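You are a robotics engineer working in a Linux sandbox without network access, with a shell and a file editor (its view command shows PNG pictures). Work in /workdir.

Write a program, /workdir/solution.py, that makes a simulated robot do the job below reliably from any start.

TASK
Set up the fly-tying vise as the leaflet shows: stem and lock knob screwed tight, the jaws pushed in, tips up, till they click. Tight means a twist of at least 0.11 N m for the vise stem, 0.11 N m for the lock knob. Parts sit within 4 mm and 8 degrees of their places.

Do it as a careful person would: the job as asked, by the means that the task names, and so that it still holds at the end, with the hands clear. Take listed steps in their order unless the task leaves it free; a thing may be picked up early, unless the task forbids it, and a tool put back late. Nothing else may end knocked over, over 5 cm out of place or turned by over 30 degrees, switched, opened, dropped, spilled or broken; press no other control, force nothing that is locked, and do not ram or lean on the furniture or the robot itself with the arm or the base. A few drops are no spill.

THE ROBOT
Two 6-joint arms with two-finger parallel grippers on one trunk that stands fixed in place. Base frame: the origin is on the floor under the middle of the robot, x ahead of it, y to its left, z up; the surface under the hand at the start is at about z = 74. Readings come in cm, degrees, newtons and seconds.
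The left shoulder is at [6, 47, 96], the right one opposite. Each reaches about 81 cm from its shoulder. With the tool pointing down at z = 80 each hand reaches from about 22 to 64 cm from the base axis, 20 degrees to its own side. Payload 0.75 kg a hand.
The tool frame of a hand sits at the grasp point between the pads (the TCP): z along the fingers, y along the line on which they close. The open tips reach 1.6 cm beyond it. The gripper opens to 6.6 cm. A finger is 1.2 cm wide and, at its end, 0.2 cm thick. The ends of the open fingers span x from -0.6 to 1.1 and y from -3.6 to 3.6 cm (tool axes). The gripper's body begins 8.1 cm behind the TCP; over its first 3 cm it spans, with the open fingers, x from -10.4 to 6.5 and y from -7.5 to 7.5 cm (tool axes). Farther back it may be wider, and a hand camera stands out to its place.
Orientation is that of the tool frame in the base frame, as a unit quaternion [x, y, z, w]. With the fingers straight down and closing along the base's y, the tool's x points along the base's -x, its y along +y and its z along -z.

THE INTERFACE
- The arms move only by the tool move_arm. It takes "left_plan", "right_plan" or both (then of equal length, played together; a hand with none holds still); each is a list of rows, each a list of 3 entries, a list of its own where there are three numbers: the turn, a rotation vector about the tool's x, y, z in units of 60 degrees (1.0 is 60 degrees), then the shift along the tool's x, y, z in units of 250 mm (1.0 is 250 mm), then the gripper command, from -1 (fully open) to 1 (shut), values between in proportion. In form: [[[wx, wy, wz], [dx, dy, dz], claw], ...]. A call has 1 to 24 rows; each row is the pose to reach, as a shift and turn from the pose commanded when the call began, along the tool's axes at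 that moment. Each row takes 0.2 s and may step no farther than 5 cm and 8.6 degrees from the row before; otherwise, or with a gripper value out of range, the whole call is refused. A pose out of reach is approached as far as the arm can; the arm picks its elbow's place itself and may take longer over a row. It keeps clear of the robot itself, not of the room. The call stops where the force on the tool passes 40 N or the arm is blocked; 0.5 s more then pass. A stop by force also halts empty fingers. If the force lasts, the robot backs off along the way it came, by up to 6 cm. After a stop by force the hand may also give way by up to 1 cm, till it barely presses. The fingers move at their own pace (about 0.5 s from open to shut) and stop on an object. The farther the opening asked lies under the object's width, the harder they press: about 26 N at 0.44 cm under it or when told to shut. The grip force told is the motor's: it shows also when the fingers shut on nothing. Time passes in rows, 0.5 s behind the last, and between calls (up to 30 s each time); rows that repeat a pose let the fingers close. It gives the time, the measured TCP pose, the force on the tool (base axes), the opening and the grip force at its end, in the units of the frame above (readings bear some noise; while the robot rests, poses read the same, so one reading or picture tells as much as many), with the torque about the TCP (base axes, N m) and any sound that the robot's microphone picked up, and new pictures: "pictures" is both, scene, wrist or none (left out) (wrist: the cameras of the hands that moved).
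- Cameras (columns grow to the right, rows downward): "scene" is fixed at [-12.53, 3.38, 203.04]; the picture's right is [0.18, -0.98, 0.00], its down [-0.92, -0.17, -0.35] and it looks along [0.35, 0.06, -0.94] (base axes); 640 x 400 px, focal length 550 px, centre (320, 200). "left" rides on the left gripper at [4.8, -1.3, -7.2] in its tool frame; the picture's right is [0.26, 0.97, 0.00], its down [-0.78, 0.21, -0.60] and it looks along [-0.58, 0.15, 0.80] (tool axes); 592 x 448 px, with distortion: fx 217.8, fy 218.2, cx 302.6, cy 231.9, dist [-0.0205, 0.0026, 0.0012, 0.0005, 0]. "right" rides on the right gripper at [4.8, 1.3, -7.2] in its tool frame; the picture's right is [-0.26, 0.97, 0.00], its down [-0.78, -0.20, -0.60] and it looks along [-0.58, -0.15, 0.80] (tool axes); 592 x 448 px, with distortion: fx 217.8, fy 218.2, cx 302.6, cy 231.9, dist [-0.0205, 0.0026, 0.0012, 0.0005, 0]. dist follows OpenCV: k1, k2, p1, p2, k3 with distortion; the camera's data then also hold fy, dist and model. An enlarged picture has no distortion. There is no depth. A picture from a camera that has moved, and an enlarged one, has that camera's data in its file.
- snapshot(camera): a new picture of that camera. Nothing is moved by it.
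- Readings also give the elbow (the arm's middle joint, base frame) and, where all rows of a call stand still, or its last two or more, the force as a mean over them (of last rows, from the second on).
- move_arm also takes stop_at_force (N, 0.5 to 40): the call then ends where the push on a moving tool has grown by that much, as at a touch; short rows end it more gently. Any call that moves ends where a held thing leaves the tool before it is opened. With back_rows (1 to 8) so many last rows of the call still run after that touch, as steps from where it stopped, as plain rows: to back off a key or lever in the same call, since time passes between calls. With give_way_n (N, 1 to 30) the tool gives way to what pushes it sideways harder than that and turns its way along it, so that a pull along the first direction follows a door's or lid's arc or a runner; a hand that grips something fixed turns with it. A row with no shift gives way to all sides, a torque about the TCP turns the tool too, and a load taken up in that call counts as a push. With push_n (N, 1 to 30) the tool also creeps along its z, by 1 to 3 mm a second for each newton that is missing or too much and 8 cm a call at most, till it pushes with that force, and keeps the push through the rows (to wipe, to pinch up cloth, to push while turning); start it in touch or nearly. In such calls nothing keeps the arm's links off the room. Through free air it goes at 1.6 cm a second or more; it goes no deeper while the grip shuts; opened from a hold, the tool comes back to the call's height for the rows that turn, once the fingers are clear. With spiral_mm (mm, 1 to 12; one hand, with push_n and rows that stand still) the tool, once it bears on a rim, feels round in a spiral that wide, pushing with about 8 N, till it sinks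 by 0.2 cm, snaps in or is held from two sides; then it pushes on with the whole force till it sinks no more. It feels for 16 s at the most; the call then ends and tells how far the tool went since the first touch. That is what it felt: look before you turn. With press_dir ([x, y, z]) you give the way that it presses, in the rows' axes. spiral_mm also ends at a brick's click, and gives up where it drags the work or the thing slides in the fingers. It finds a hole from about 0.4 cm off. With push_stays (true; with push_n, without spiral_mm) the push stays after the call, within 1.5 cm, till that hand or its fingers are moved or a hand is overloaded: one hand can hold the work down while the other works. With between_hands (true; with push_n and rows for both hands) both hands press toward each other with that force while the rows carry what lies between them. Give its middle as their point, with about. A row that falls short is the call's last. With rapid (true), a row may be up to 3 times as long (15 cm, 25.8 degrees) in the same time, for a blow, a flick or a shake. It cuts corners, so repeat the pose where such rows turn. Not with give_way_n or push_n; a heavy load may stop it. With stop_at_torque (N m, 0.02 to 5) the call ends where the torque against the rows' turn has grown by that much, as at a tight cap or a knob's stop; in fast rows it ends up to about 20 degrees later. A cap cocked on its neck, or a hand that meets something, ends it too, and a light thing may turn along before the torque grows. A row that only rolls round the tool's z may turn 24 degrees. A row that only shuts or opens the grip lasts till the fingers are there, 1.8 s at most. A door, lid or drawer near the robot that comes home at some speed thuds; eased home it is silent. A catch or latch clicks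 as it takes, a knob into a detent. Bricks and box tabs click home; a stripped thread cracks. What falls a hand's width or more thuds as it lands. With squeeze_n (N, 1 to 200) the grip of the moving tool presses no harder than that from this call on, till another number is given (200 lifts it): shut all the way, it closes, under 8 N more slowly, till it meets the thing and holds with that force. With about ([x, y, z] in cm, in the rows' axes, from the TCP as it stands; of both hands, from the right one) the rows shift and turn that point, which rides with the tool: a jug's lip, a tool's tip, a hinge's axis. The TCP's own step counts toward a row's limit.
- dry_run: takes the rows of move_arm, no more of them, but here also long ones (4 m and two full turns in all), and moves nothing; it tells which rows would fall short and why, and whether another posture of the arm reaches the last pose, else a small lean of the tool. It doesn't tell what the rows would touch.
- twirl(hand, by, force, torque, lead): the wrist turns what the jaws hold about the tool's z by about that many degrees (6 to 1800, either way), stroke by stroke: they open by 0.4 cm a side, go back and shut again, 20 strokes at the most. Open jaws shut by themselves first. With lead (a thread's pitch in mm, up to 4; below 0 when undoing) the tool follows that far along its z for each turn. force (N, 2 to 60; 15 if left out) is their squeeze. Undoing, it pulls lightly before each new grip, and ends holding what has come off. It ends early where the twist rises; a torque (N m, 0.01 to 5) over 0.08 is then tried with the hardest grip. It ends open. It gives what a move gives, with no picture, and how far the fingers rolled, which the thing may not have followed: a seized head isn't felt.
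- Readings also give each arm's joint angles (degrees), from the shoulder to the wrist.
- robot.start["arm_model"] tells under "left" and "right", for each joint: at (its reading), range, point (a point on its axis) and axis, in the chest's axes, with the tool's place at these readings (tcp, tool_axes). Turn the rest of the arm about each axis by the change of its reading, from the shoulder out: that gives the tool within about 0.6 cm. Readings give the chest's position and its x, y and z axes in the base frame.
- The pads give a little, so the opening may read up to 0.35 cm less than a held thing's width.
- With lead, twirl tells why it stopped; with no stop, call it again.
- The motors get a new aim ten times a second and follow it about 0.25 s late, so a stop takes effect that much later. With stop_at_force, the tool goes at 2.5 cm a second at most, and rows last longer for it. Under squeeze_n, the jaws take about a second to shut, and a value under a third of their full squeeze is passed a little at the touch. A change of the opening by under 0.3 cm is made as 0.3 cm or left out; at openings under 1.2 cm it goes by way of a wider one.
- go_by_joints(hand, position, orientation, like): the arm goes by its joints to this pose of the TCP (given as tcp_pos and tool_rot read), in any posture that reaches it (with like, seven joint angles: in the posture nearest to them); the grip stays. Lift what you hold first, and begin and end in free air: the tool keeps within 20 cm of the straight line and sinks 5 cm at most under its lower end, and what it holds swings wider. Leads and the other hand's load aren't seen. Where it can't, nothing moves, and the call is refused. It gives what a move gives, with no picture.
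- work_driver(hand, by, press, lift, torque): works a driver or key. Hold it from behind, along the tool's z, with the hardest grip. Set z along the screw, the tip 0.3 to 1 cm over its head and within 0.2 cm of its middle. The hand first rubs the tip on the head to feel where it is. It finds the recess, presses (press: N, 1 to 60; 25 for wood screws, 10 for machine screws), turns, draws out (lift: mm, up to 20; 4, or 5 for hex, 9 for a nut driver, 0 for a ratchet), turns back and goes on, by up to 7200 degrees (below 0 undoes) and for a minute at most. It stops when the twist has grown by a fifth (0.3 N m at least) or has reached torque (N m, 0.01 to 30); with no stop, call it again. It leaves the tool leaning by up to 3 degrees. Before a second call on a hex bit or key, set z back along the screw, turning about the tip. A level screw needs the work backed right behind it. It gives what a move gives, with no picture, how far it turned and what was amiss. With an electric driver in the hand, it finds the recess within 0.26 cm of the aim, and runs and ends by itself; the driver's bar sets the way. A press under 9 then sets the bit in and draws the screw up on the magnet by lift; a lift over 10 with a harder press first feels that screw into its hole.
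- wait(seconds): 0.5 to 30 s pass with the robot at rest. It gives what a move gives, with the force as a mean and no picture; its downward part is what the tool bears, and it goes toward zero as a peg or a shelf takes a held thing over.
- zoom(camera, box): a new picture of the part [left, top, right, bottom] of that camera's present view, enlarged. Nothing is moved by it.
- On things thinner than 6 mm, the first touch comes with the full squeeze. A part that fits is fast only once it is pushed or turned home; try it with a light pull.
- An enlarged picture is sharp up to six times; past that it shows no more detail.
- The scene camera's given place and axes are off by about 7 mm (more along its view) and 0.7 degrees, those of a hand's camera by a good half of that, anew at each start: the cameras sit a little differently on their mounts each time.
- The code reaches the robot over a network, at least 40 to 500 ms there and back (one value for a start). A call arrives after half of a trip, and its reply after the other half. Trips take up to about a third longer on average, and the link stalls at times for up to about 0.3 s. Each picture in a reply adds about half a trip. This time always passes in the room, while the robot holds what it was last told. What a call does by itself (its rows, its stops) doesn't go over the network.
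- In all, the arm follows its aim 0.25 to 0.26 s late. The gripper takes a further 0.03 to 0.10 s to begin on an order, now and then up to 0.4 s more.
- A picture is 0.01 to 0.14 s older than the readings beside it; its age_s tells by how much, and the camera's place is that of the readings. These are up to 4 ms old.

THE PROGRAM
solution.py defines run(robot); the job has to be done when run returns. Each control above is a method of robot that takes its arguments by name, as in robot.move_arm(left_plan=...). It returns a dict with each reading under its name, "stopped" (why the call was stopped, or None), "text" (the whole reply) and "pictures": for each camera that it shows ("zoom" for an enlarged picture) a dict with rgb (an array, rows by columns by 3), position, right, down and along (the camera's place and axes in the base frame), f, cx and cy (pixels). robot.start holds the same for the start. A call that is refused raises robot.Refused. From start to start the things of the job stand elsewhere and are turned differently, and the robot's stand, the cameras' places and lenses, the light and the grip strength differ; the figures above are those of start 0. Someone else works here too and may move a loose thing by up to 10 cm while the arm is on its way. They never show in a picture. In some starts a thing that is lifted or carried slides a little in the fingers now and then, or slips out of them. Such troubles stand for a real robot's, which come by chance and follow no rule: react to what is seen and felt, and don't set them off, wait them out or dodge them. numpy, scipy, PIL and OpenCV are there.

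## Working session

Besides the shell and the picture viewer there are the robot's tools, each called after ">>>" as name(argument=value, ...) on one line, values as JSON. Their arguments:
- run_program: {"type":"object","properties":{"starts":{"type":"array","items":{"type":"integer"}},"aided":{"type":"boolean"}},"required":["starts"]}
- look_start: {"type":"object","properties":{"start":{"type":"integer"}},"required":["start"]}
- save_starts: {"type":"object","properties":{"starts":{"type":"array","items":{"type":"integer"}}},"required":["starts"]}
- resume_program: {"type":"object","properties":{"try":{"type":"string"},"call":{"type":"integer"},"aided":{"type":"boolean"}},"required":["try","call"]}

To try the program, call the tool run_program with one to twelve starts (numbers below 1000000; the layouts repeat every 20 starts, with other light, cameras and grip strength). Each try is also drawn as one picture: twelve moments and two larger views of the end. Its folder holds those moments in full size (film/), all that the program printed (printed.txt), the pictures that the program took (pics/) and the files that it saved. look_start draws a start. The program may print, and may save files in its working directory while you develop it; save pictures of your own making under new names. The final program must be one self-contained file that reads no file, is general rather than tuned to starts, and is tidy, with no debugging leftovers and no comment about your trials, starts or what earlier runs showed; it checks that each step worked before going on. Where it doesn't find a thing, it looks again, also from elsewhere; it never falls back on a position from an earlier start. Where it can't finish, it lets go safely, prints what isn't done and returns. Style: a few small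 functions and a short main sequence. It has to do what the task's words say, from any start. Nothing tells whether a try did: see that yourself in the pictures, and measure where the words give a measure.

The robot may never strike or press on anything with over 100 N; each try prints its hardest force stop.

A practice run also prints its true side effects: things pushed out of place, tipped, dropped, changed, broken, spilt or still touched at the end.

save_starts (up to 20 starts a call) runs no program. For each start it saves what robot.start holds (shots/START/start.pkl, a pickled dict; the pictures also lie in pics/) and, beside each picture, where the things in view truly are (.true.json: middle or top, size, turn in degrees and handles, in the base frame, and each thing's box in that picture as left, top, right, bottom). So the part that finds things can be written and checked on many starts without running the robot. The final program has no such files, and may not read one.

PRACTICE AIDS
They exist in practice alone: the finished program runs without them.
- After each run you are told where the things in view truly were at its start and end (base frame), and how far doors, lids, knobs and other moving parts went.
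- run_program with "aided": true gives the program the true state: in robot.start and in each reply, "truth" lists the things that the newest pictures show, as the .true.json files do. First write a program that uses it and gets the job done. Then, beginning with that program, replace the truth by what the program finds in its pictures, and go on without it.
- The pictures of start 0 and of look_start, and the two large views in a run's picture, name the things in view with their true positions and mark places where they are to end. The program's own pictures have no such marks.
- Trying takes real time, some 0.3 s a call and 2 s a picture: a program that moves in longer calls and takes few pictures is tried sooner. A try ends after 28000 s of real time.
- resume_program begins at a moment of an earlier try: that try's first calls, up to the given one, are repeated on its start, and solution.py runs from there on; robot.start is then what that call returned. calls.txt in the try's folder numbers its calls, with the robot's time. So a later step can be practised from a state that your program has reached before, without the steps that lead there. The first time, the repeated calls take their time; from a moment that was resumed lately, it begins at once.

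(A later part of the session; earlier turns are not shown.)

```bash
cd /workdir; grep -v "look \|CHECKPOINT" runs/044_start113/log.txt | grep -B32 "tight stem" | grep "turn\|straddle\|idle\|hand yaw\|peck" | cut -c1-200; echo; grep -v "look \|CHECKPOINT\| turn " runs/044_start115/log.txt | grep -A60 "tight knob" | cut -c1-260; grep -v "look \|CHECKPOINT\| turn " runs/044_start114/log.txt | grep "cradle" | cut -c1-260
```

```text
[43 79s] peck stem [-0.1   0.27  0.5   0.46  0.17 -1.03] sunk 0.00 trim [0. 0. 0.] [-0.2, 0.4, 5.1]  TRUE ped (35.5 14.6 75.4; 100.0) stem [ 0.02 -0.11 11.6 ] yaw 86 tilt 1
[46 83s] peck stem [-0.09  0.27  0.48  2.68  2.21 -0.97] sunk 0.02 trim [0. 0. 0.] [-0.5, -1.5, 9.0]  TRUE ped (35.5 14.6 75.4; 100.0) stem [-0.22  0.24 11.6 ] yaw 91 tilt 4
[53 93s] peck stem [-0.04  0.01  0.02  0.06  0.05  0.11] sunk 0.48 trim [ 0.03 -0.09  0.  ] [0.5, 0.3, -0.8]  TRUE ped (35.5 14.6 75.4; 101.0) stem [ 0.02 -0.04 11.1 ] yaw 93 tilt 0
[67 117s] straddle [ 0.07  0.03 -0.09  0.13  0.01 -0.15] [ 0.01 -0.02  0.01  0.09 -0.01  8.27]  TRUE ped (35.5 14.6 75.4; 101.0) stem [ 0.04  0.06 11.1 ] yaw 93 tilt 0
[72 122s] idle 0.01
[75 124s] turn 45 twist 0.04 lag -0.7 gap 0.72 z 92.90 [34.99 18.38 93.08] [0.07] {'stem': ([34.8, 18.5, 85.1], -25.0, 0)} {'pedestal': ([35.5, 14.6, 75.4], 101.0, 0)}
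[81 134s] turn 317 twist 0.04 lag -0.7 gap 0.74 z 92.86 [34.98 18.4  93.08] [0.] {'stem': ([34.8, 18.5, 85.0], 63.0, 0)} {'pedestal': ([35.5, 14.6, 75.4], 101.0, 0)}
[87 145s] turn 587 twist 0.02 lag -0.9 gap 0.76 z 92.80 [34.98 18.41 93.08] [-0.05] {'stem': ([34.8, 18.6, 84.9], 154.0, 0)} {'pedestal': ([35.5, 14.6, 75.4], 101.0, 0)}
[94 157s] turn 858 twist 0.02 lag -0.8 gap 0.74 z 93.16 [35.01 18.42 93.08] [-0.05] {'stem': ([34.8, 18.5, 84.8], -116.0, 0)} {'pedestal': ([35.5, 14.6, 75.4], 101.0, 0)}
[100 168s] turn 1127 twist 0.03 lag -0.8 gap 0.77 z 93.01 [34.99 18.4  93.08] [-0.08] {'stem': ([34.8, 18.5, 84.7], -26.0, 0)} {'pedestal': ([35.5, 14.6, 75.4], 101.0, 0)}
[106 179s] turn 1370 twist 0.02 lag -0.7 gap 0.74 z 92.86 [34.99 18.41 93.08] [-0.08] {'stem': ([34.8, 18.5, 84.6], 90.0, 0)} {'pedestal': ([35.5, 14.6, 75.4], 101.0, 0)}
[113 188s] turn 1384 twist 0.07 lag -0.9 gap 0.72 z 93.04 [34.99 18.41 93.08] [-0.06] {'stem': ([34.8, 18.5, 84.6], 76.0, 0)} {'pedestal': ([35.5, 14.6, 75.4], 101.0, 0)}
[114 188s] turn 1398 twist 0.05 lag -0.8 gap 0.72 z 93.04 [34.98 18.4  93.08] [-0.06] {'stem': ([34.8, 18.5, 84.6], 61.0, 0)} {'pedestal': ([35.5, 14.6, 75.4], 101.0, 0)}
[115 189s] turn 1412 twist 0.04 lag -0.8 gap 0.72 z 93.03 [34.99 18.41 93.08] [-0.06] {'stem': ([34.8, 18.5, 84.6], 47.0, 0)} {'pedestal': ([35.5, 14.6, 75.4], 101.0, 0)}
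[116 190s] turn 1426 twist 0.12 lag -0.9 gap 0.72 z 93.03 [34.98 18.4  93.08] [-0.06] {'stem': ([34.8, 18.5, 84.6], 34.0, 0)} {'pedestal': ([35.5, 14.6, 75.4], 101.0, 0)}
[117 191s] turn 1430 twist 0.15 lag -1.1 gap 0.72 z 93.03 [35.   18.41 93.08] [-0.07] {'stem': ([34.8, 18.5, 84.6], 30.0, 0)} {'pedestal': ([35.5, 14.6, 75.4], 101.0, 0)}
[118 192s] turn 1434 twist 0.20 lag -0.5 gap 0.72 z 93.03 [34.99 18.41 93.08] [-0.06] {'stem': ([34.8, 18.5, 84.6], 26.0, 0)} {'pedestal': ([35.5, 14.6, 75.4], 101.0, 0)}
[119 192s] turn 1438 twist 0.20 lag -1.0 gap 0.72 z 93.04 [34.99 18.41 93.08] [-0.09] {'stem': ([34.8, 18.6, 84.6], 23.0, 0)} {'pedestal': ([35.5, 14.6, 75.4], 101.0, 0)}
[120 193s] turn 1442 twist 0.22 lag -0.7 gap 0.74 z 93.03 [34.99 18.41 93.08] [-0.07] {'stem': ([34.8, 18.5, 84.6], 19.0, 0)} {'pedestal': ([35.5, 14.6, 75.4], 101.0, 0)}
[121 194s] hand yaw 8.9

[411 639s] tight knob False {'knob'} [  0.01  -0.01  18.55   0.01   0.01 -13.5 ]  TRUE ped (41.3 9.4 75.4; -31.0) knob [ 0.    0.05 19.3 ] yaw 29 tilt 0 head [-0.34 -1.32 17.4 ] yaw -28 tilt 90 dish [ 3.74 -0.15  5.6 ] yaw 177 tilt 0 cradle [ 3.66 -4.87 15.3 ]
[411 639s] plan jaws left 0.83 [ 3.94 -0.    1.17] tilt 12
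[419 652s] grip jaws 1.53 [-3.44 -0.19  1.94]
[429 668s] backed jaws [ 2.69 -0.18 -0.18  0.33 -0.69  2.53] [-1.7  1.5 -0.5]
[432 673s] peck jaws [ 1.62 -0.04  0.01 -0.8   0.48 -0.83] sunk 0.38 trim [0. 0. 0.] [-2.0, 2.1, -2.7]  TRUE ped (41.3 9.4 75.4; -31.0) jaws [ 7.72  0.02 18.  ] yaw 51 tilt 91
[435 677s] peck jaws [ 1.4  -0.01 -0.   -0.06 -0.22 -0.6 ] sunk 0.60 trim [0. 0. 0.] [-1.0, -0.9, -0.8]  TRUE ped (41.3 9.4 75.4; -31.0) jaws [ 7.5  0.  18. ] yaw 122 tilt 90
[438 681s] slide [ 0.82 -0.    0.02 -0.13 -0.22  0.02] [-3.3  1.6 -2.4]  TRUE ped (41.3 9.4 75.4; -31.0) jaws [ 7.    0.05 18.  ] yaw 109 tilt 90
[441 685s] slide [ 0.25  0.08  0.05  0.45  0.29 -1.05] [-2.2  1.9 -2.1]  TRUE ped (41.3 9.4 75.4; -31.0) jaws [ 6.33  0.   18.  ] yaw 75 tilt 90
[441 685s] steady right [0.   0.05 5.69] tilt 75
[448 694s] grip sleeve 1.56 [ 5.43 -0.05  1.32]
[450 696s] press 4 [ 3.47 -1.99 -0.01] [-4.4  3.  -2.5] | [-3.82  2.19 -7.99] [ 1.2 -6.  11.9] | [ 0.08 -0.05 -0.    0.15  0.01 -0.4 ] [-0.01  0.04 -0.08  0.04  0.12  0.09]  TRUE ped (41.3 9.4 75.4; -31.0) jaws [ 6.33  0.   18.  ] yaw 94 tilt 90
[452 699s] press 8 [ 6.94 -3.98 -0.02] [-3.9 -0.3 -3. ] | [ -7.64   4.37 -10.97] [11.3  0.   9.2] | [ 0.07 -0.09  0.01 -0.12 -0.14  0.09] [-0.08  0.03 -0.06 -0.31  0.14 -0.13]  TRUE ped (41.3 9.4 75.4; -31.0) jaws [ 6.28  0.09 18.  ] yaw 75 tilt 90
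[454 702s] press 11 [ 9.55 -5.47 -0.03] [-4.1 -1.5 -4.4] | [ -8.94   5.12 -10.97] [ 8.5 -8.4 13.4] | [ 0.08 -0.06  0.01 -0.1  -0.22  0.07] [-0.07  0.06 -0.07 -0.02  0.25 -0.05]  TRUE ped (41.3 9.4 75.4; -31.0) jaws [ 6.28  0.09 18.  ] yaw 77 tilt 90
[456 705s] press 13 [11.28 -6.46 -0.04] [-7.2  0.7 -4.9] | [ -8.93   5.11 -10.97] [ 7.6 -8.  10.5] | [ 0.07 -0.04 -0.   -0.09 -0.29 -0.04] [-0.07  0.07 -0.07 -0.15  0.08  0.12]  TRUE ped (41.3 9.4 75.4; -31.0) jaws [ 6.28  0.09 18.  ] yaw 77 tilt 90
[458 708s] press 14 [12.15 -6.96 -0.04] [-7.8  1.2 -6.9] | [ -8.93   5.11 -10.97] [13.  -1.3  9.2] | [ 0.06 -0.08  0.01 -0.18 -0.31 -0.16] [-0.07  0.05 -0.07 -0.16 -0.01  0.1 ]  TRUE ped (41.3 9.4 75.4; -31.0) jaws [ 6.28  0.09 18.  ] yaw 89 tilt 90
[460 710s] press 15 [13.02 -7.45 -0.05] [ -8.8   3.3 -10.9] | [ -8.94   5.12 -10.97] [14.1 -0.3  8.8] | [ 0.1  -0.07  0.05 -0.2  -0.28 -0.25] [-0.07  0.02 -0.07 -0.11  0.14 -0.02]  TRUE ped (41.3 9.4 75.4; -31.0) jaws [ 6.28  0.09 18.1 ] yaw 124 tilt 89
[462 713s] press 16 [13.88 -7.95 -0.05] [-11.2   5.6  -7.6] | [ -8.95   5.12 -10.97] [10.3 -4.9  6.5] | [ 0.12 -0.07  0.04 -0.19 -0.28 -0.24] [-0.09  0.   -0.08 -0.36  0.26  0.03]  TRUE ped (41.3 9.4 75.4; -31.0) jaws [ 6.28  0.09 18.1 ] yaw 126 tilt 89
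[464 716s] press 17 [14.75 -8.45 -0.05] [-13.5   5.6  -8.9] | [ -8.96   5.13 -10.97] [ 6.2 -9.7 12.1] | [ 0.13 -0.06  0.04 -0.19 -0.3  -0.06] [-0.07  0.03 -0.1  -0.27  0.23  0.05]  TRUE ped (41.3 9.4 75.4; -31.0) jaws [ 6.28  0.09 18.1 ] yaw 126 tilt 89
[466 718s] press 18 [15.62 -8.95 -0.06] [-12.3   4.5  -5.5] | [ -8.95   5.13 -10.97] [ 9.1 -7.2 11.4] | [ 0.14 -0.06  0.04 -0.18 -0.32 -0.1 ] [-0.06  0.04 -0.1  -0.19  0.22  0.12]  TRUE ped (41.3 9.4 75.4; -31.0) jaws [ 6.28  0.09 18.1 ] yaw 126 tilt 89
[468 721s] press 19 [16.49 -9.44 -0.06] [-13.7   5.1  -6.8] | [ -8.95   5.13 -10.97] [11.3 -4.4 10.1] | [ 0.15 -0.07  0.03 -0.19 -0.36 -0.27] [-0.07  0.04 -0.1  -0.19  0.2   0.13]  TRUE ped (41.3 9.4 75.4; -31.0) jaws [ 6.28  0.09 18.1 ] yaw 125 tilt 89
[470 724s] press 20 [17.36 -9.94 -0.06] [-11.6   4.4  -5.3] | [ -8.95   5.13 -10.97] [11.3 -3.1  9.8] | [ 0.16 -0.08  0.06 -0.17 -0.42 -0.48] [-0.07  0.03 -0.09 -0.17  0.22  0.14]  TRUE ped (41.3 9.4 75.4; -31.0) jaws [ 6.2   0.04 18.1 ] yaw 123 tilt 89
[472 727s] press 21 [ 18.22 -10.44  -0.06] [-12.7   4.1  -5.9] | [ -8.96   5.13 -10.97] [11.9 -3.   9.7] | [ 0.16 -0.06  0.06 -0.23 -0.46 -0.49] [-0.07  0.02 -0.1  -0.21  0.17  0.12]  TRUE ped (41.3 9.4 75.4; -31.0) jaws [ 6.2   0.04 18.1 ] yaw 123 tilt 89
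[474 729s] press 22 [ 19.09 -10.93  -0.07] [-16.2   7.6  -7.6] | [ -8.96   5.13 -10.97] [12.5 -1.9  8.6] | [ 0.19 -0.08  0.07 -0.3  -0.52 -0.48] [-0.08  0.02 -0.09 -0.23  0.13  0.14]  TRUE ped (41.3 9.4 75.4; -31.0) jaws [ 6.2   0.04 18.1 ] yaw 122 tilt 89
[476 732s] press 23 [ 19.96 -11.43  -0.07] [-16.5   9.2  -5.5] | [ -8.97   5.14 -10.97] [13.6 -1.6  8.5] | [ 0.27 -0.12  0.09 -0.38 -0.63 -0.57] [-0.05 -0.   -0.09 -0.22  0.16  0.09]  TRUE ped (41.3 9.4 75.4; -31.0) jaws [ 6.11 -0.02 18.1 ] yaw 120 tilt 89
[478 735s]    ! move_arm None ['heard: snap']
[478 735s] press 24 [ 20.83 -11.93  -0.07] [-16.6   7.6  -4.5] | [ -8.97   5.14 -10.97] [13.1 -1.5  7.8] | [ 0.35 -0.2   0.1  -0.65 -0.71 -0.19] [ 0.   -0.04 -0.1  -0.23  0.16  0.03]  TRUE ped (41.3 9.4 75.5; -31.0) jaws [ 6.06  0.07 18.1 ] yaw 123 tilt 89
[480 738s] press 20 [17.36 -9.94 -0.06] [-13.    4.6  -3.2] | [ -8.96   5.13 -10.97] [12.9 -1.8  9.2] | [ 0.35 -0.21  0.1  -0.55 -0.74 -0.25] [ 0.   -0.05 -0.1  -0.25  0.15  0.03]  TRUE ped (41.3 9.4 75.5; -31.0) jaws [ 5.97  0.02 18.1 ] yaw 125 tilt 89
[482 740s] press 16 [13.88 -7.95 -0.05] [-8.5  0.8 -3.3] | [ -8.95   5.13 -10.97] [11.6 -2.   9.4] | [ 0.28 -0.16  0.06 -0.42 -0.63 -0.24] [-0.01 -0.04 -0.1  -0.25  0.08  0.06]  TRUE ped (41.3 9.4 75.4; -31.0) jaws [ 6.06  0.07 18.1 ] yaw 116 tilt 90
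[484 743s] press 12 [10.41 -5.96 -0.04] [-5.6  0.  -7.3] | [ -8.94   5.12 -10.97] [12.5 -0.2  7.6] | [ 0.2  -0.13  0.03 -0.39 -0.51 -0.26] [-0.07 -0.01 -0.11 -0.28 -0.04  0.17]  TRUE ped (41.3 9.4 75.4; -31.0) jaws [ 6.2   0.04 18.  ] yaw 103 tilt 90
[486 746s] press 8 [ 6.94 -3.98 -0.02] [-2.6 -2.2 -8.8] | [ -7.64   4.37 -10.97] [11.8  1.   6.9] | [ 0.17 -0.12  0.02 -0.3  -0.49 -0.21] [-0.11  0.01 -0.11 -0.43 -0.14  0.24]  TRUE ped (41.3 9.4 75.4; -31.0) jaws [ 6.2   0.04 18.  ] yaw 97 tilt 90
[488 749s] press 4 [ 3.47 -1.99 -0.01] [ 2.6 -4.2 -7.7] | [-3.82  2.19 -7.99] [4.9 0.  4.8] | [ 0.16 -0.12  0.01 -0.36 -0.5  -0.14] [-0.12  0.01 -0.09 -0.45 -0.11  0.32]  TRUE ped (41.3 9.4 75.4; -31.0) jaws [ 6.2   0.04 18.  ] yaw 94 tilt 90
[490 751s]    ! move_arm None ['heard: pop']
[490 751s] press 0 [ 0. -0. -0.] [ 0.5 -0.5 -6.9] | [-0.  0.  0.] [ 0.  -0.1  0.3] | [-0.05  0.05  0.1   0.23  0.05 -0.07] [-0.07 -0.01 -0.08 -0.24  0.34 -0.04]  TRUE ped (41.3 9.4 75.4; -31.0) jaws [ 6.56  0.02 18.1 ] yaw 129 tilt 89
[499 766s] discover dish [0.67, 0.61, 0.65, -0.27] ('pedestal', array([ 44.29,   7.24,  78.48,  -0.45,   0.25, 147.06])) {'dish': ([41.6, 9.3, 79.6], -33.0, 1)}
[499 766s] discover cradle [0.38, 0.27, 0.27, 0.09] ('pedestal', array([44.24,  7.17, 87.18, -3.19,  1.53, 99.87])) {'cradle': ([43.7, 13.3, 89.4], -80.0, 2)}
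[499 766s] review True [array([ 0.02,  0.01, -0.01,  0.15,  0.41, -1.92]), array([-0.03,  0.02,  0.19, -0.8 ,  3.  ,  0.87])]  TRUE ped (41.3 9.4 75.4; -31.0) dish [ 3.69 -0.07  5.6 ] yaw 178 tilt 1 cradle [ 3.95 -4.58 15.4 ] yaw 131 tilt 2
[501 776s] END  TRUE ped (41.3 9.4 75.4; -31.0) stem [ 0.    0.05 10.6 ] yaw 89 tilt 0 dish [ 3.69 -0.07  5.6 ] yaw 178 tilt 1 sleeve [0.   0.05 9.9 ] yaw 102 tilt 1 cradle [ 3.95 -4.58 15.4 ] yaw 131 tilt 2 head [-0.34 -1.32 17.4 ] yaw -4 tilt 90 knob [ 0.   
[18 24s] discover cradle [0.8, -0.07, -0.21, -0.16, -0.08, -0.16] ('table', array([38.1 , 30.94, 74.67, -0.16,  0.34, 91.64])) {'cradle': ([36.9, 37.4, 77.2], -88.0, 0)}
[115 226s] tight stem False {'stem'} [ 0.01 -0.01  1.79 -0.03  0.01 -2.39]  TRUE ped (47.9 12.7 75.4; -153.0) stem [ 0.02 -0.1  10.6 ] yaw -2 tilt 0 head [-10.82 -14.56   1.9 ] yaw 73 tilt 90 dish [26.2  19.33  1.  ] yaw -69 tilt 0 cradle [ 5.41 27.    3.2 ] y
[182 373s] plan cradle left 1.07 [-0.04  0.01  2.17] tilt 12
[191 397s] grip cradle 2.05 [ 0.57 -0.16  1.98]
[201 416s] backed cradle [-0.17  0.09  7.04 -0.07  1.12 -0.07] [1.1 0.9 0.4]
[204 422s] peck cradle [-0.22 -0.22  5.16 -2.73  0.16  0.41] sunk 1.14 trim [0. 0. 0.] [0.3, -0.2, 1.3]  TRUE ped (47.9 12.7 75.4; -153.0) cradle [ 3.74 -4.47 20.7 ] yaw 132 tilt 1
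[205 427s] guide cradle [ 0.13  0.07  4.26  0.1  -0.01  0.05] [-2.5  3.5 -0.7]
[206 429s] guide cradle [ 0.02 -0.02  3.21  0.01  0.22  0.17] [-0.7  0.9  0.2]
[207 432s] guide cradle [ 0.05 -0.02  2.23  0.08  0.02 -0.08] [-0.2  0.3  0.3]
[208 435s] guide cradle [ 0.11 -0.01  0.02 -0.16 -0.18  0.38] [-1.9  2.   8.4]
[211 436s] lay cradle [ 0.01  0.03  0.02  1.47  0.44 -0.22] [-1.9, 2.3, 8.6]  TRUE ped (47.9 12.7 75.4; -153.0) cradle [ 4.01 -4.61 15.6 ] yaw 132 tilt 3
[215 443s] laid cradle [-0.03  0.03 -0.03 -0.31  2.41 -0.51]  TRUE ped (47.9 12.7 75.4; -153.0) cradle [ 4.1  -4.65 15.3 ] yaw 132 tilt 2
[377 774s] tight knob False {'knob'} [ -0.     0.02  18.53  -0.01   0.04 -36.1 ]  TRUE ped (47.9 12.6 75.4; -153.0) knob [ 0.06 -0.01 19.3 ] yaw -168 tilt 0 head [-0.39 -1.35 17.4 ] yaw -33 tilt 90 dish [3.73 0.14 5.6 ] yaw -179 tilt 0 cradle [ 4.19 -4.47 15.3
[441 909s] discover cradle [0.35, 0.31, 0.21, 0.18] ('pedestal', array([ 45.17,  10.25,  87.34,   0.16,   1.79, -22.45])) {'cradle': ([50.0, 8.6, 89.7], 158.0, 2)}
[441 909s] review True [array([-0.01,  0.03,  0.01,  0.09,  0.26,  0.71]), array([-0.05,  0.03,  0.21, -0.2 ,  1.78,  0.32])]  TRUE ped (47.8 12.6 75.4; -152.0) dish [3.82 0.09 5.6 ] yaw -180 tilt 0 cradle [ 4.06 -4.56 15.7 ] yaw 130 tilt 2
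[443 921s] END  TRUE ped (47.8 12.6 75.4; -152.0) stem [ 0.06  0.05 10.6 ] yaw -2 tilt 0 dish [3.82 0.09 5.6 ] yaw -180 tilt 0 sleeve [0.06 0.05 9.9 ] yaw 103 tilt 0 cradle [ 4.06 -4.56 15.7 ] yaw 130 tilt 2 head [-0.33 -1.32 17.4 ] yaw -9 tilt 90 knob [ 0.06 
```

```bash
cd /workdir; grep -h -o "heard: [a-z ,]*" runs/0[34]*/log.txt | sort | uniq -c; grep -v "look \|CHECKPOINT\| turn " runs/044_start114/log.txt | grep -A60 "tight knob" | cut -c1-300; for s in 104 105 107 108 111 113 114 115 116 117 118 119; do grep -h "press 0\|steady\|press 4 " runs/044_start$s/log.txt | cut -c1-170; done
```

```text
      1 heard: pop
     29 heard: snap
      2 heard: thud
[377 774s] tight knob False {'knob'} [ -0.     0.02  18.53  -0.01   0.04 -36.1 ]  TRUE ped (47.9 12.6 75.4; -153.0) knob [ 0.06 -0.01 19.3 ] yaw -168 tilt 0 head [-0.39 -1.35 17.4 ] yaw -33 tilt 90 dish [3.73 0.14 5.6 ] yaw -179 tilt 0 cradle [ 4.19 -4.47 15.3 ] yaw 132 tilt 2
[377 774s] plan jaws left 1.10 [3.47 0.   1.08] tilt -12
[385 792s] grip jaws 1.53 [-3.75  0.01  0.26]
[395 810s] backed jaws [ 2.79  0.29 -0.46  0.33 -1.05 -1.19] [ 4.3 -4.3 -1.3]
[398 816s] peck jaws [ 1.96  0.09 -0.1  -0.02  0.45  1.85] sunk 0.04 trim [0. 0. 0.] [8.9, -0.9, -2.8]  TRUE ped (47.9 12.7 75.4; -153.0) jaws [ 8.07 -0.17 17.9 ] yaw 11 tilt 91
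[401 821s] peck jaws [ 0.74 -0.05  0.03 -0.18  0.16 -0.81] sunk 1.26 trim [0. 0. 0.] [-2.4, 3.8, -4.1]  TRUE ped (47.9 12.7 75.4; -153.0) jaws [ 6.86 -0.33 18.  ] yaw -6 tilt 90
[404 826s] slide [ 0.19 -0.02  0.04 -0.07  0.15  0.6 ] [ 5.7 -1.9 -2.3]  TRUE ped (47.9 12.7 75.4; -153.0) jaws [ 6.32 -0.29 18.  ] yaw -1 tilt 90
[404 826s] steady right [-0.01  0.05  5.69] tilt 75
[412 854s] grip sleeve 1.62 [ 5.57 -0.09  1.34]
[414 858s] press 4 [-3.63 -1.67  0.01] [ 7.1 -1.8 -0.2] | [ 4.    1.84 -8.01] [-4.6 -3.8 10.8] | [ 0.08 -0.07  0.06 -0.35 -0.46  0.04] [ 0.11  0.04 -0.13 -0.04  0.05 -0.27]  TRUE ped (47.9 12.7 75.4; -153.0) jaws [ 6.28 -0.15 18.1 ] yaw 153 tilt 89
[416 861s] press 8 [-7.27 -3.35  0.02] [ 5.5  6.7 -2.7] | [  7.99   3.68 -11.02] [-2.3  6.7  8.4] | [ 0.08 -0.07  0.1  -0.14 -0.01  0.13] [ 0.12  0.01 -0.13 -0.03  0.2   0.13]  TRUE ped (47.9 12.7 75.4; -153.0) jaws [ 6.28 -0.15 18.  ] yaw -146 tilt 90
[418 865s] press 11 [-9.99 -4.6   0.02] [14.8  1.4 -1.9] | [ 10.99   5.06 -11.03] [-4.6  4.7  7.3] | [ 0.04 -0.03  0.08 -0.47 -0.2   0.08] [ 0.11  0.   -0.14  0.12  0.3   0.07]  TRUE ped (47.9 12.6 75.4; -153.0) jaws [ 6.19 -0.11 18.  ] yaw 130 tilt 90
[420 868s] press 13 [-11.81  -5.44   0.03] [10.3  6.4 -0.3] | [ 12.99   5.98 -11.03] [-7.   4.3  7. ] | [ 0.02 -0.04  0.13 -0.2   0.1   0.29] [ 0.08  0.01 -0.14  0.1   0.29  0.  ]  TRUE ped (47.9 12.6 75.4; -153.0) jaws [ 6.19 -0.11 18.1 ] yaw -158 tilt 90
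[422 872s] press 14 [-12.72  -5.86   0.03] [14.7  4.8  2.6] | [ 13.99   6.44 -11.03] [-8.5  2.8  8.3] | [-0.01 -0.05  0.1  -0.35  0.05  0.16] [ 0.06 -0.02 -0.16  0.06  0.37 -0.07]  TRUE ped (47.9 12.6 75.4; -153.0) jaws [ 6.19 -0.11 18.  ] yaw 151 tilt 90
[424 875s]    ! move_arm None ['heard: snap']
[424 875s] press 15 [-13.62  -6.27   0.03] [16.4  4.1  4.8] | [ 14.99   6.9  -11.03] [-8.7  3.7  7.2] | [-0.08 -0.08  0.09 -0.45  0.05  0.18] [ 0.05 -0.01 -0.16 -0.04  0.38 -0.03]  TRUE ped (47.9 12.6 75.4; -153.0) jaws [ 6.06 -0.15 18.  ] yaw 9 tilt 90
[426 879s] press 11 [-9.99 -4.6   0.02] [ 6.5  7.7 -1.5] | [ 10.99   5.06 -11.03] [-5.4  6.   6.9] | [-0.08 -0.15  0.12 -0.46  0.05  0.05] [ 0.06 -0.02 -0.15 -0.07  0.36  0.08]  TRUE ped (47.9 12.6 75.4; -153.0) jaws [ 6.06 -0.15 18.  ] yaw 18 tilt 90
[428 882s] press 7 [-6.36 -2.93  0.01] [ 5.8  4.9 -1.9] | [  6.99   3.22 -11.02] [-2.8  5.4  9. ] | [-0.11 -0.18  0.14 -0.36  0.12  0.01] [ 0.04 -0.05 -0.14 -0.05  0.44  0.03]  TRUE ped (47.9 12.6 75.4; -153.0) jaws [ 6.06 -0.15 18.  ] yaw 36 tilt 90
[430 886s] press 3 [-2.72 -1.25  0.01] [ 3.6 -0.4  4.8] | [ 3.    1.38 -6.01] [1.4 4.1 0.4] | [-0.09 -0.15  0.09 -0.27 -0.03  0.14] [ 0.   -0.06 -0.11  0.08  0.45 -0.13]  TRUE ped (47.8 12.6 75.4; -152.0) jaws [ 6.19 -0.14 18.  ] yaw 177 tilt 90
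[432 889s] press 0 [-0. -0.  0.] [ 2.2 -2.   4.8] | [ 0.  0. -0.] [-1.3 -2.8 -1. ] | [-0.06 -0.13  0.07 -0.21 -0.12  0.14] [ 0.05  0.03  0.17  0.36  0.23 -0.43]  TRUE ped (47.8 12.6 75.4; -152.0) jaws [ 6.28 -0.19 18.  ] yaw 64 tilt 90
[441 909s] discover dish [0.75, 0.74, 0.74, -0.29] ('pedestal', array([45.22, 10.16, 78.63, -0.1 ,  0.28, 27.94])) {'dish': ([47.6, 12.6, 79.6], -152.0, 0)}
[441 909s] discover cradle [0.35, 0.31, 0.21, 0.18] ('pedestal', array([ 45.17,  10.25,  87.34,   0.16,   1.79, -22.45])) {'cradle': ([50.0, 8.6, 89.7], 158.0, 2)}
[441 909s] review True [array([-0.01,  0.03,  0.01,  0.09,  0.26,  0.71]), array([-0.05,  0.03,  0.21, -0.2 ,  1.78,  0.32])]  TRUE ped (47.8 12.6 75.4; -152.0) dish [3.82 0.09 5.6 ] yaw -180 tilt 0 cradle [ 4.06 -4.56 15.7 ] yaw 130 tilt 2
[443 921s] END  TRUE ped (47.8 12.6 75.4; -152.0) stem [ 0.06  0.05 10.6 ] yaw -2 tilt 0 dish [3.82 0.09 5.6 ] yaw -180 tilt 0 sleeve [0.06 0.05 9.9 ] yaw 103 tilt 0 cradle [ 4.06 -4.56 15.7 ] yaw 130 tilt 2 head [-0.33 -1.32 17.4 ] yaw -9 tilt 90 knob [ 0.06  0.05 19.3 ] yaw -168 tilt 0 jaws [ 6.28
[477 818s] steady right [-0.   -0.05  5.69] tilt 75
[487 838s] press 4 [-3.96  0.55  0.03] [ 6.8 -3.8 -0.4] | [ 4.36 -0.6  -8.03] [-4.6 -2.6  9.1] | [-0.09  0.05 -0.02  0.05 -0.06 -0.08] [ 0.14 -0.02 -0.32 -0.28  0.16 -0.1
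[505 864s] press 0 [-0.  0.  0.] [-4.3  4.2  2.4] | [ 0. -0. -0.] [ 2.8  3.3 -3. ] | [-0.17 -0.11 -0.    0.22  0.16 -0.47] [ 0.11 -0.14 -0.33 -0.25  0.5   0.04]  TRUE ped
[508 1055s] steady right [ 0.41 -0.71  5.93] tilt 75
[517 1070s] press 4 [ 4.   -0.03 -0.  ] [-6.7  2.8  0.5] | [-4.4   0.03 -8.  ] [ -2.1 -12.1  14. ] | [ 0.04 -0.02 -0.03  0.08  0.18 -0.01] [-0.01  0.07 -0.    0.29 -0.09 
[545 1119s] press 0 [ 0. -0. -0.] [-0.7  0.6 -6.9] | [-0.  0.  0.] [ 1.5  3.2 -1.8] | [ 0.11  0.11  0.04  0.2  -0.01 -0.36] [-0.05  0.08 -0.01 -0.    0.15 -0.15]  TRUE pe
[430 724s] steady right [-0.   -0.82  5.93] tilt 75
[439 736s] press 4 [ 3.9  -0.87  0.02] [-7.9  5.2 -1.4] | [-4.3   0.95 -8.02] [ -0.3 -10.1  13.7] | [-0.    0.04 -0.04  0.23  0.26 -0.06] [ 0.01  0.02 -0.01  0.14  0.1  -
[457 762s] press 0 [ 0. -0.  0.] [  1.4  -2.1 -10.4] | [-0.  0. -0.] [1.4 2.7 1.1] | [ 0.05  0.02 -0.04  0.11 -0.18 -0.05] [-0.02 -0.02  0.01  0.04  0.15 -0.01]  TRUE ped
[408 670s] steady right [-0.02  0.08  4.18] tilt 66
[417 689s] press 4 [-3.42 -2.07  0.06] [ 7.5 -2.5 -1.4] | [ 3.77  2.27 -8.06] [-6.8 -7.2 13.3] | [ 0.09 -0.02  0.05 -0.4  -0.17  0.09] [ 0.05  0.02 -0.01  0.1   0.1  -0.0
[435 715s] press 4 [-3.42 -2.07  0.06] [4.6 1.7 1.4] | [ 3.77  2.27 -8.06] [-4.8 -2.6  4.8] | [-0.03 -0.11  0.05 -0.56  0.2   0.15] [ 0.08  0.03 -0.03 -0.09 -0.03 -0.37] 
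[437 718s] press 0 [-0. -0.  0.] [ 0.6 -3.   4.3] | [ 0.  0. -0.] [-1.4 -2.8 -3.8] | [ 0.01 -0.11  0.02 -0.51  0.12  0.01] [ 0.07  0.04 -0.02 -0.06 -0.14 -0.35]  TRUE ped
[445 728s] steady right [-0.   -0.53  5.44] tilt -75
[455 746s] press 4 [3.27 2.3  0.  ] [-3.3 -3.4 -7.1] | [-3.6  -2.53 -8.  ] [-1.7 -4.7 13.4] | [ 0.04  0.12  0.01 -0.01 -0.01 -0.21] [ 0.03  0.03 -0.04  0.2   0.    0.29] 
[471 768s] press 0 [0. 0. 0.] [-0.1  0.4 -1.8] | [-0. -0. -0.] [-0.6 -1.6 -0.9] | [ 0.13  0.18 -0.02  0.09 -0.23  0.05] [ 0.   -0.02 -0.04 -0.22 -0.44  0.29]  TRUE ped (4
[415 667s] steady right [ 0.27 -1.02  4.49] tilt 75
[468 748s] steady right [ 0.27 -1.02  4.49] tilt 75
[478 778s] press 4 [-1.12  3.84 -0.02] [ 4.2 -7.1 -6.1] | [ 1.23 -4.22 -7.98] [-2.9 -1.3 11.2] | [-0.11  0.11  0.02  0.24  0.04  0.12] [ 0.02  0.02 -0.01  0.1   0.01  0.0
[506 818s] press 4 [-1.12  3.84 -0.02] [-1.3  0.3  2.3] | [ 1.23 -4.22 -7.98] [0.  4.3 7.4] | [-0.02  0.15 -0.02  0.36  0.24  0.29] [ 0.11 -0.07 -0.07 -0.06 -0.11  0.04] 
[508 820s] press 0 [-0.  0. -0.] [-3.   6.1  4. ] | [ 0. -0.  0.] [ 0.5  1.2 -1.8] | [-0.02  0.13 -0.03  0.33  0.27  0.36] [ 0.09 -0.05 -0.06 -0.23 -0.12 -0.15]  TRUE ped
[404 826s] steady right [-0.01  0.05  5.69] tilt 75
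[414 858s] press 4 [-3.63 -1.67  0.01] [ 7.1 -1.8 -0.2] | [ 4.    1.84 -8.01] [-4.6 -3.8 10.8] | [ 0.08 -0.07  0.06 -0.35 -0.46  0.04] [ 0.11  0.04 -0.13 -0.04  0.05 -0.2
[432 889s] press 0 [-0. -0.  0.] [ 2.2 -2.   4.8] | [ 0.  0. -0.] [-1.3 -2.8 -1. ] | [-0.06 -0.13  0.07 -0.21 -0.12  0.14] [ 0.05  0.03  0.17  0.36  0.23 -0.43]  TRUE ped
[441 685s] steady right [0.   0.05 5.69] tilt 75
[450 696s] press 4 [ 3.47 -1.99 -0.01] [-4.4  3.  -2.5] | [-3.82  2.19 -7.99] [ 1.2 -6.  11.9] | [ 0.08 -0.05 -0.    0.15  0.01 -0.4 ] [-0.01  0.04 -0.08  0.04  0.12  0.0
[488 749s] press 4 [ 3.47 -1.99 -0.01] [ 2.6 -4.2 -7.7] | [-3.82  2.19 -7.99] [4.9 0.  4.8] | [ 0.16 -0.12  0.01 -0.36 -0.5  -0.14] [-0.12  0.01 -0.09 -0.45 -0.11  0.32] 
[490 751s] press 0 [ 0. -0. -0.] [ 0.5 -0.5 -6.9] | [-0.  0.  0.] [ 0.  -0.1  0.3] | [-0.05  0.05  0.1   0.23  0.05 -0.07] [-0.07 -0.01 -0.08 -0.24  0.34 -0.04]  TRUE ped
[468 908s] steady right [-0.71 -0.41  5.93] tilt 75
[477 921s] press 4 [ 3.91  0.86 -0.03] [-6.6  2.  -2.2] | [-4.3  -0.94 -7.97] [-0.4 -5.5 11.9] | [ 0.16  0.09 -0.02  0.2   0.04 -0.28] [ 0.    0.05 -0.02  0.02 -0.17  0.3
[495 949s] press 4 [ 3.91  0.86 -0.03] [-2.1 -2.7 -7.3] | [-4.3  -0.94 -7.97] [5.9 3.  7.7] | [ 0.26  0.14 -0.02  0.06 -0.21 -0.31] [-0.02 -0.03 -0.01  0.12  0.02  0.06] 
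[497 953s] press 0 [ 0.  0. -0.] [ 3.  -1.7 -7.4] | [-0. -0.  0.] [-1.8 -1.9 -2.6] | [ 0.24  0.15  0.    0.03 -0.11 -0.24] [-0.02 -0.05 -0.    0.   -0.18 -0.04]  TRUE ped
[398 661s] steady right [-0.   -0.08  5.68] tilt 66
[411 695s] press 4 [-3.99  0.28 -0.01] [ 4.7 -2.  -5.7] | [ 4.39 -0.31 -7.99] [-2.8  1.7  7.6] | [-0.06  0.1   0.07 -0.28  0.01  0.14] [ 0.03 -0.03  0.01  0.04  0.16 -0.0
[439 736s] press 0 [-0.  0. -0.] [-4.1  4.3  6. ] | [ 0. -0.  0.] [ 1.3  2.7 -5. ] | [-0.16 -0.03  0.02  0.24  0.25 -0.23] [ 0.16 -0.06 -0.14 -0.04  0.47 -0.3 ]  TRUE ped
[557 1025s] steady right [ 0.04 -0.07  5.68] tilt 66
[567 1048s] press 4 [-3.11 -2.52 -0.03] [ 6.6 -0.6 -0.4] | [ 3.42  2.77 -7.97] [-2.6 -3.4  8.3] | [ 0.08 -0.13 -0.03 -0.22 -0.24  0.19] [ 0.02  0.01 -0.05  0.02 -0.08  0.
[583 1074s] press 0 [-0. -0. -0.] [ 2.4 -2.4  0.4] | [0. 0. 0.] [-1.3 -2.2 -2.4] | [-0.29 -0.16 -0.02  0.02  0.29 -0.57] [-0.02  0.01 -0.08 -0.16  0.4   0.05]  TRUE ped (
[449 714s] steady right [0.08 0.02 5.68] tilt 66
[458 725s] press 4 [-0.2  -4.   -0.02] [-2.1  5.7 -1.6] | [ 0.21  4.39 -7.98] [-0.6 -7.4  9.6] | [-0.02 -0.13 -0.05 -0.13  0.22 -0.46] [ 0.16  0.08 -0.35 -0.13  0.32 -0.3
[484 761s] press 0 [-0. -0. -0.] [ 0.5 -2.4 -5.1] | [0. 0. 0.] [ 6.   9.7 -2.8] | [-0.23 -0.36  0.05 -0.34  0.03 -0.54] [-0.06 -0.07 -0.43 -0.61  0.04  0.14]  TRUE ped (4
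```

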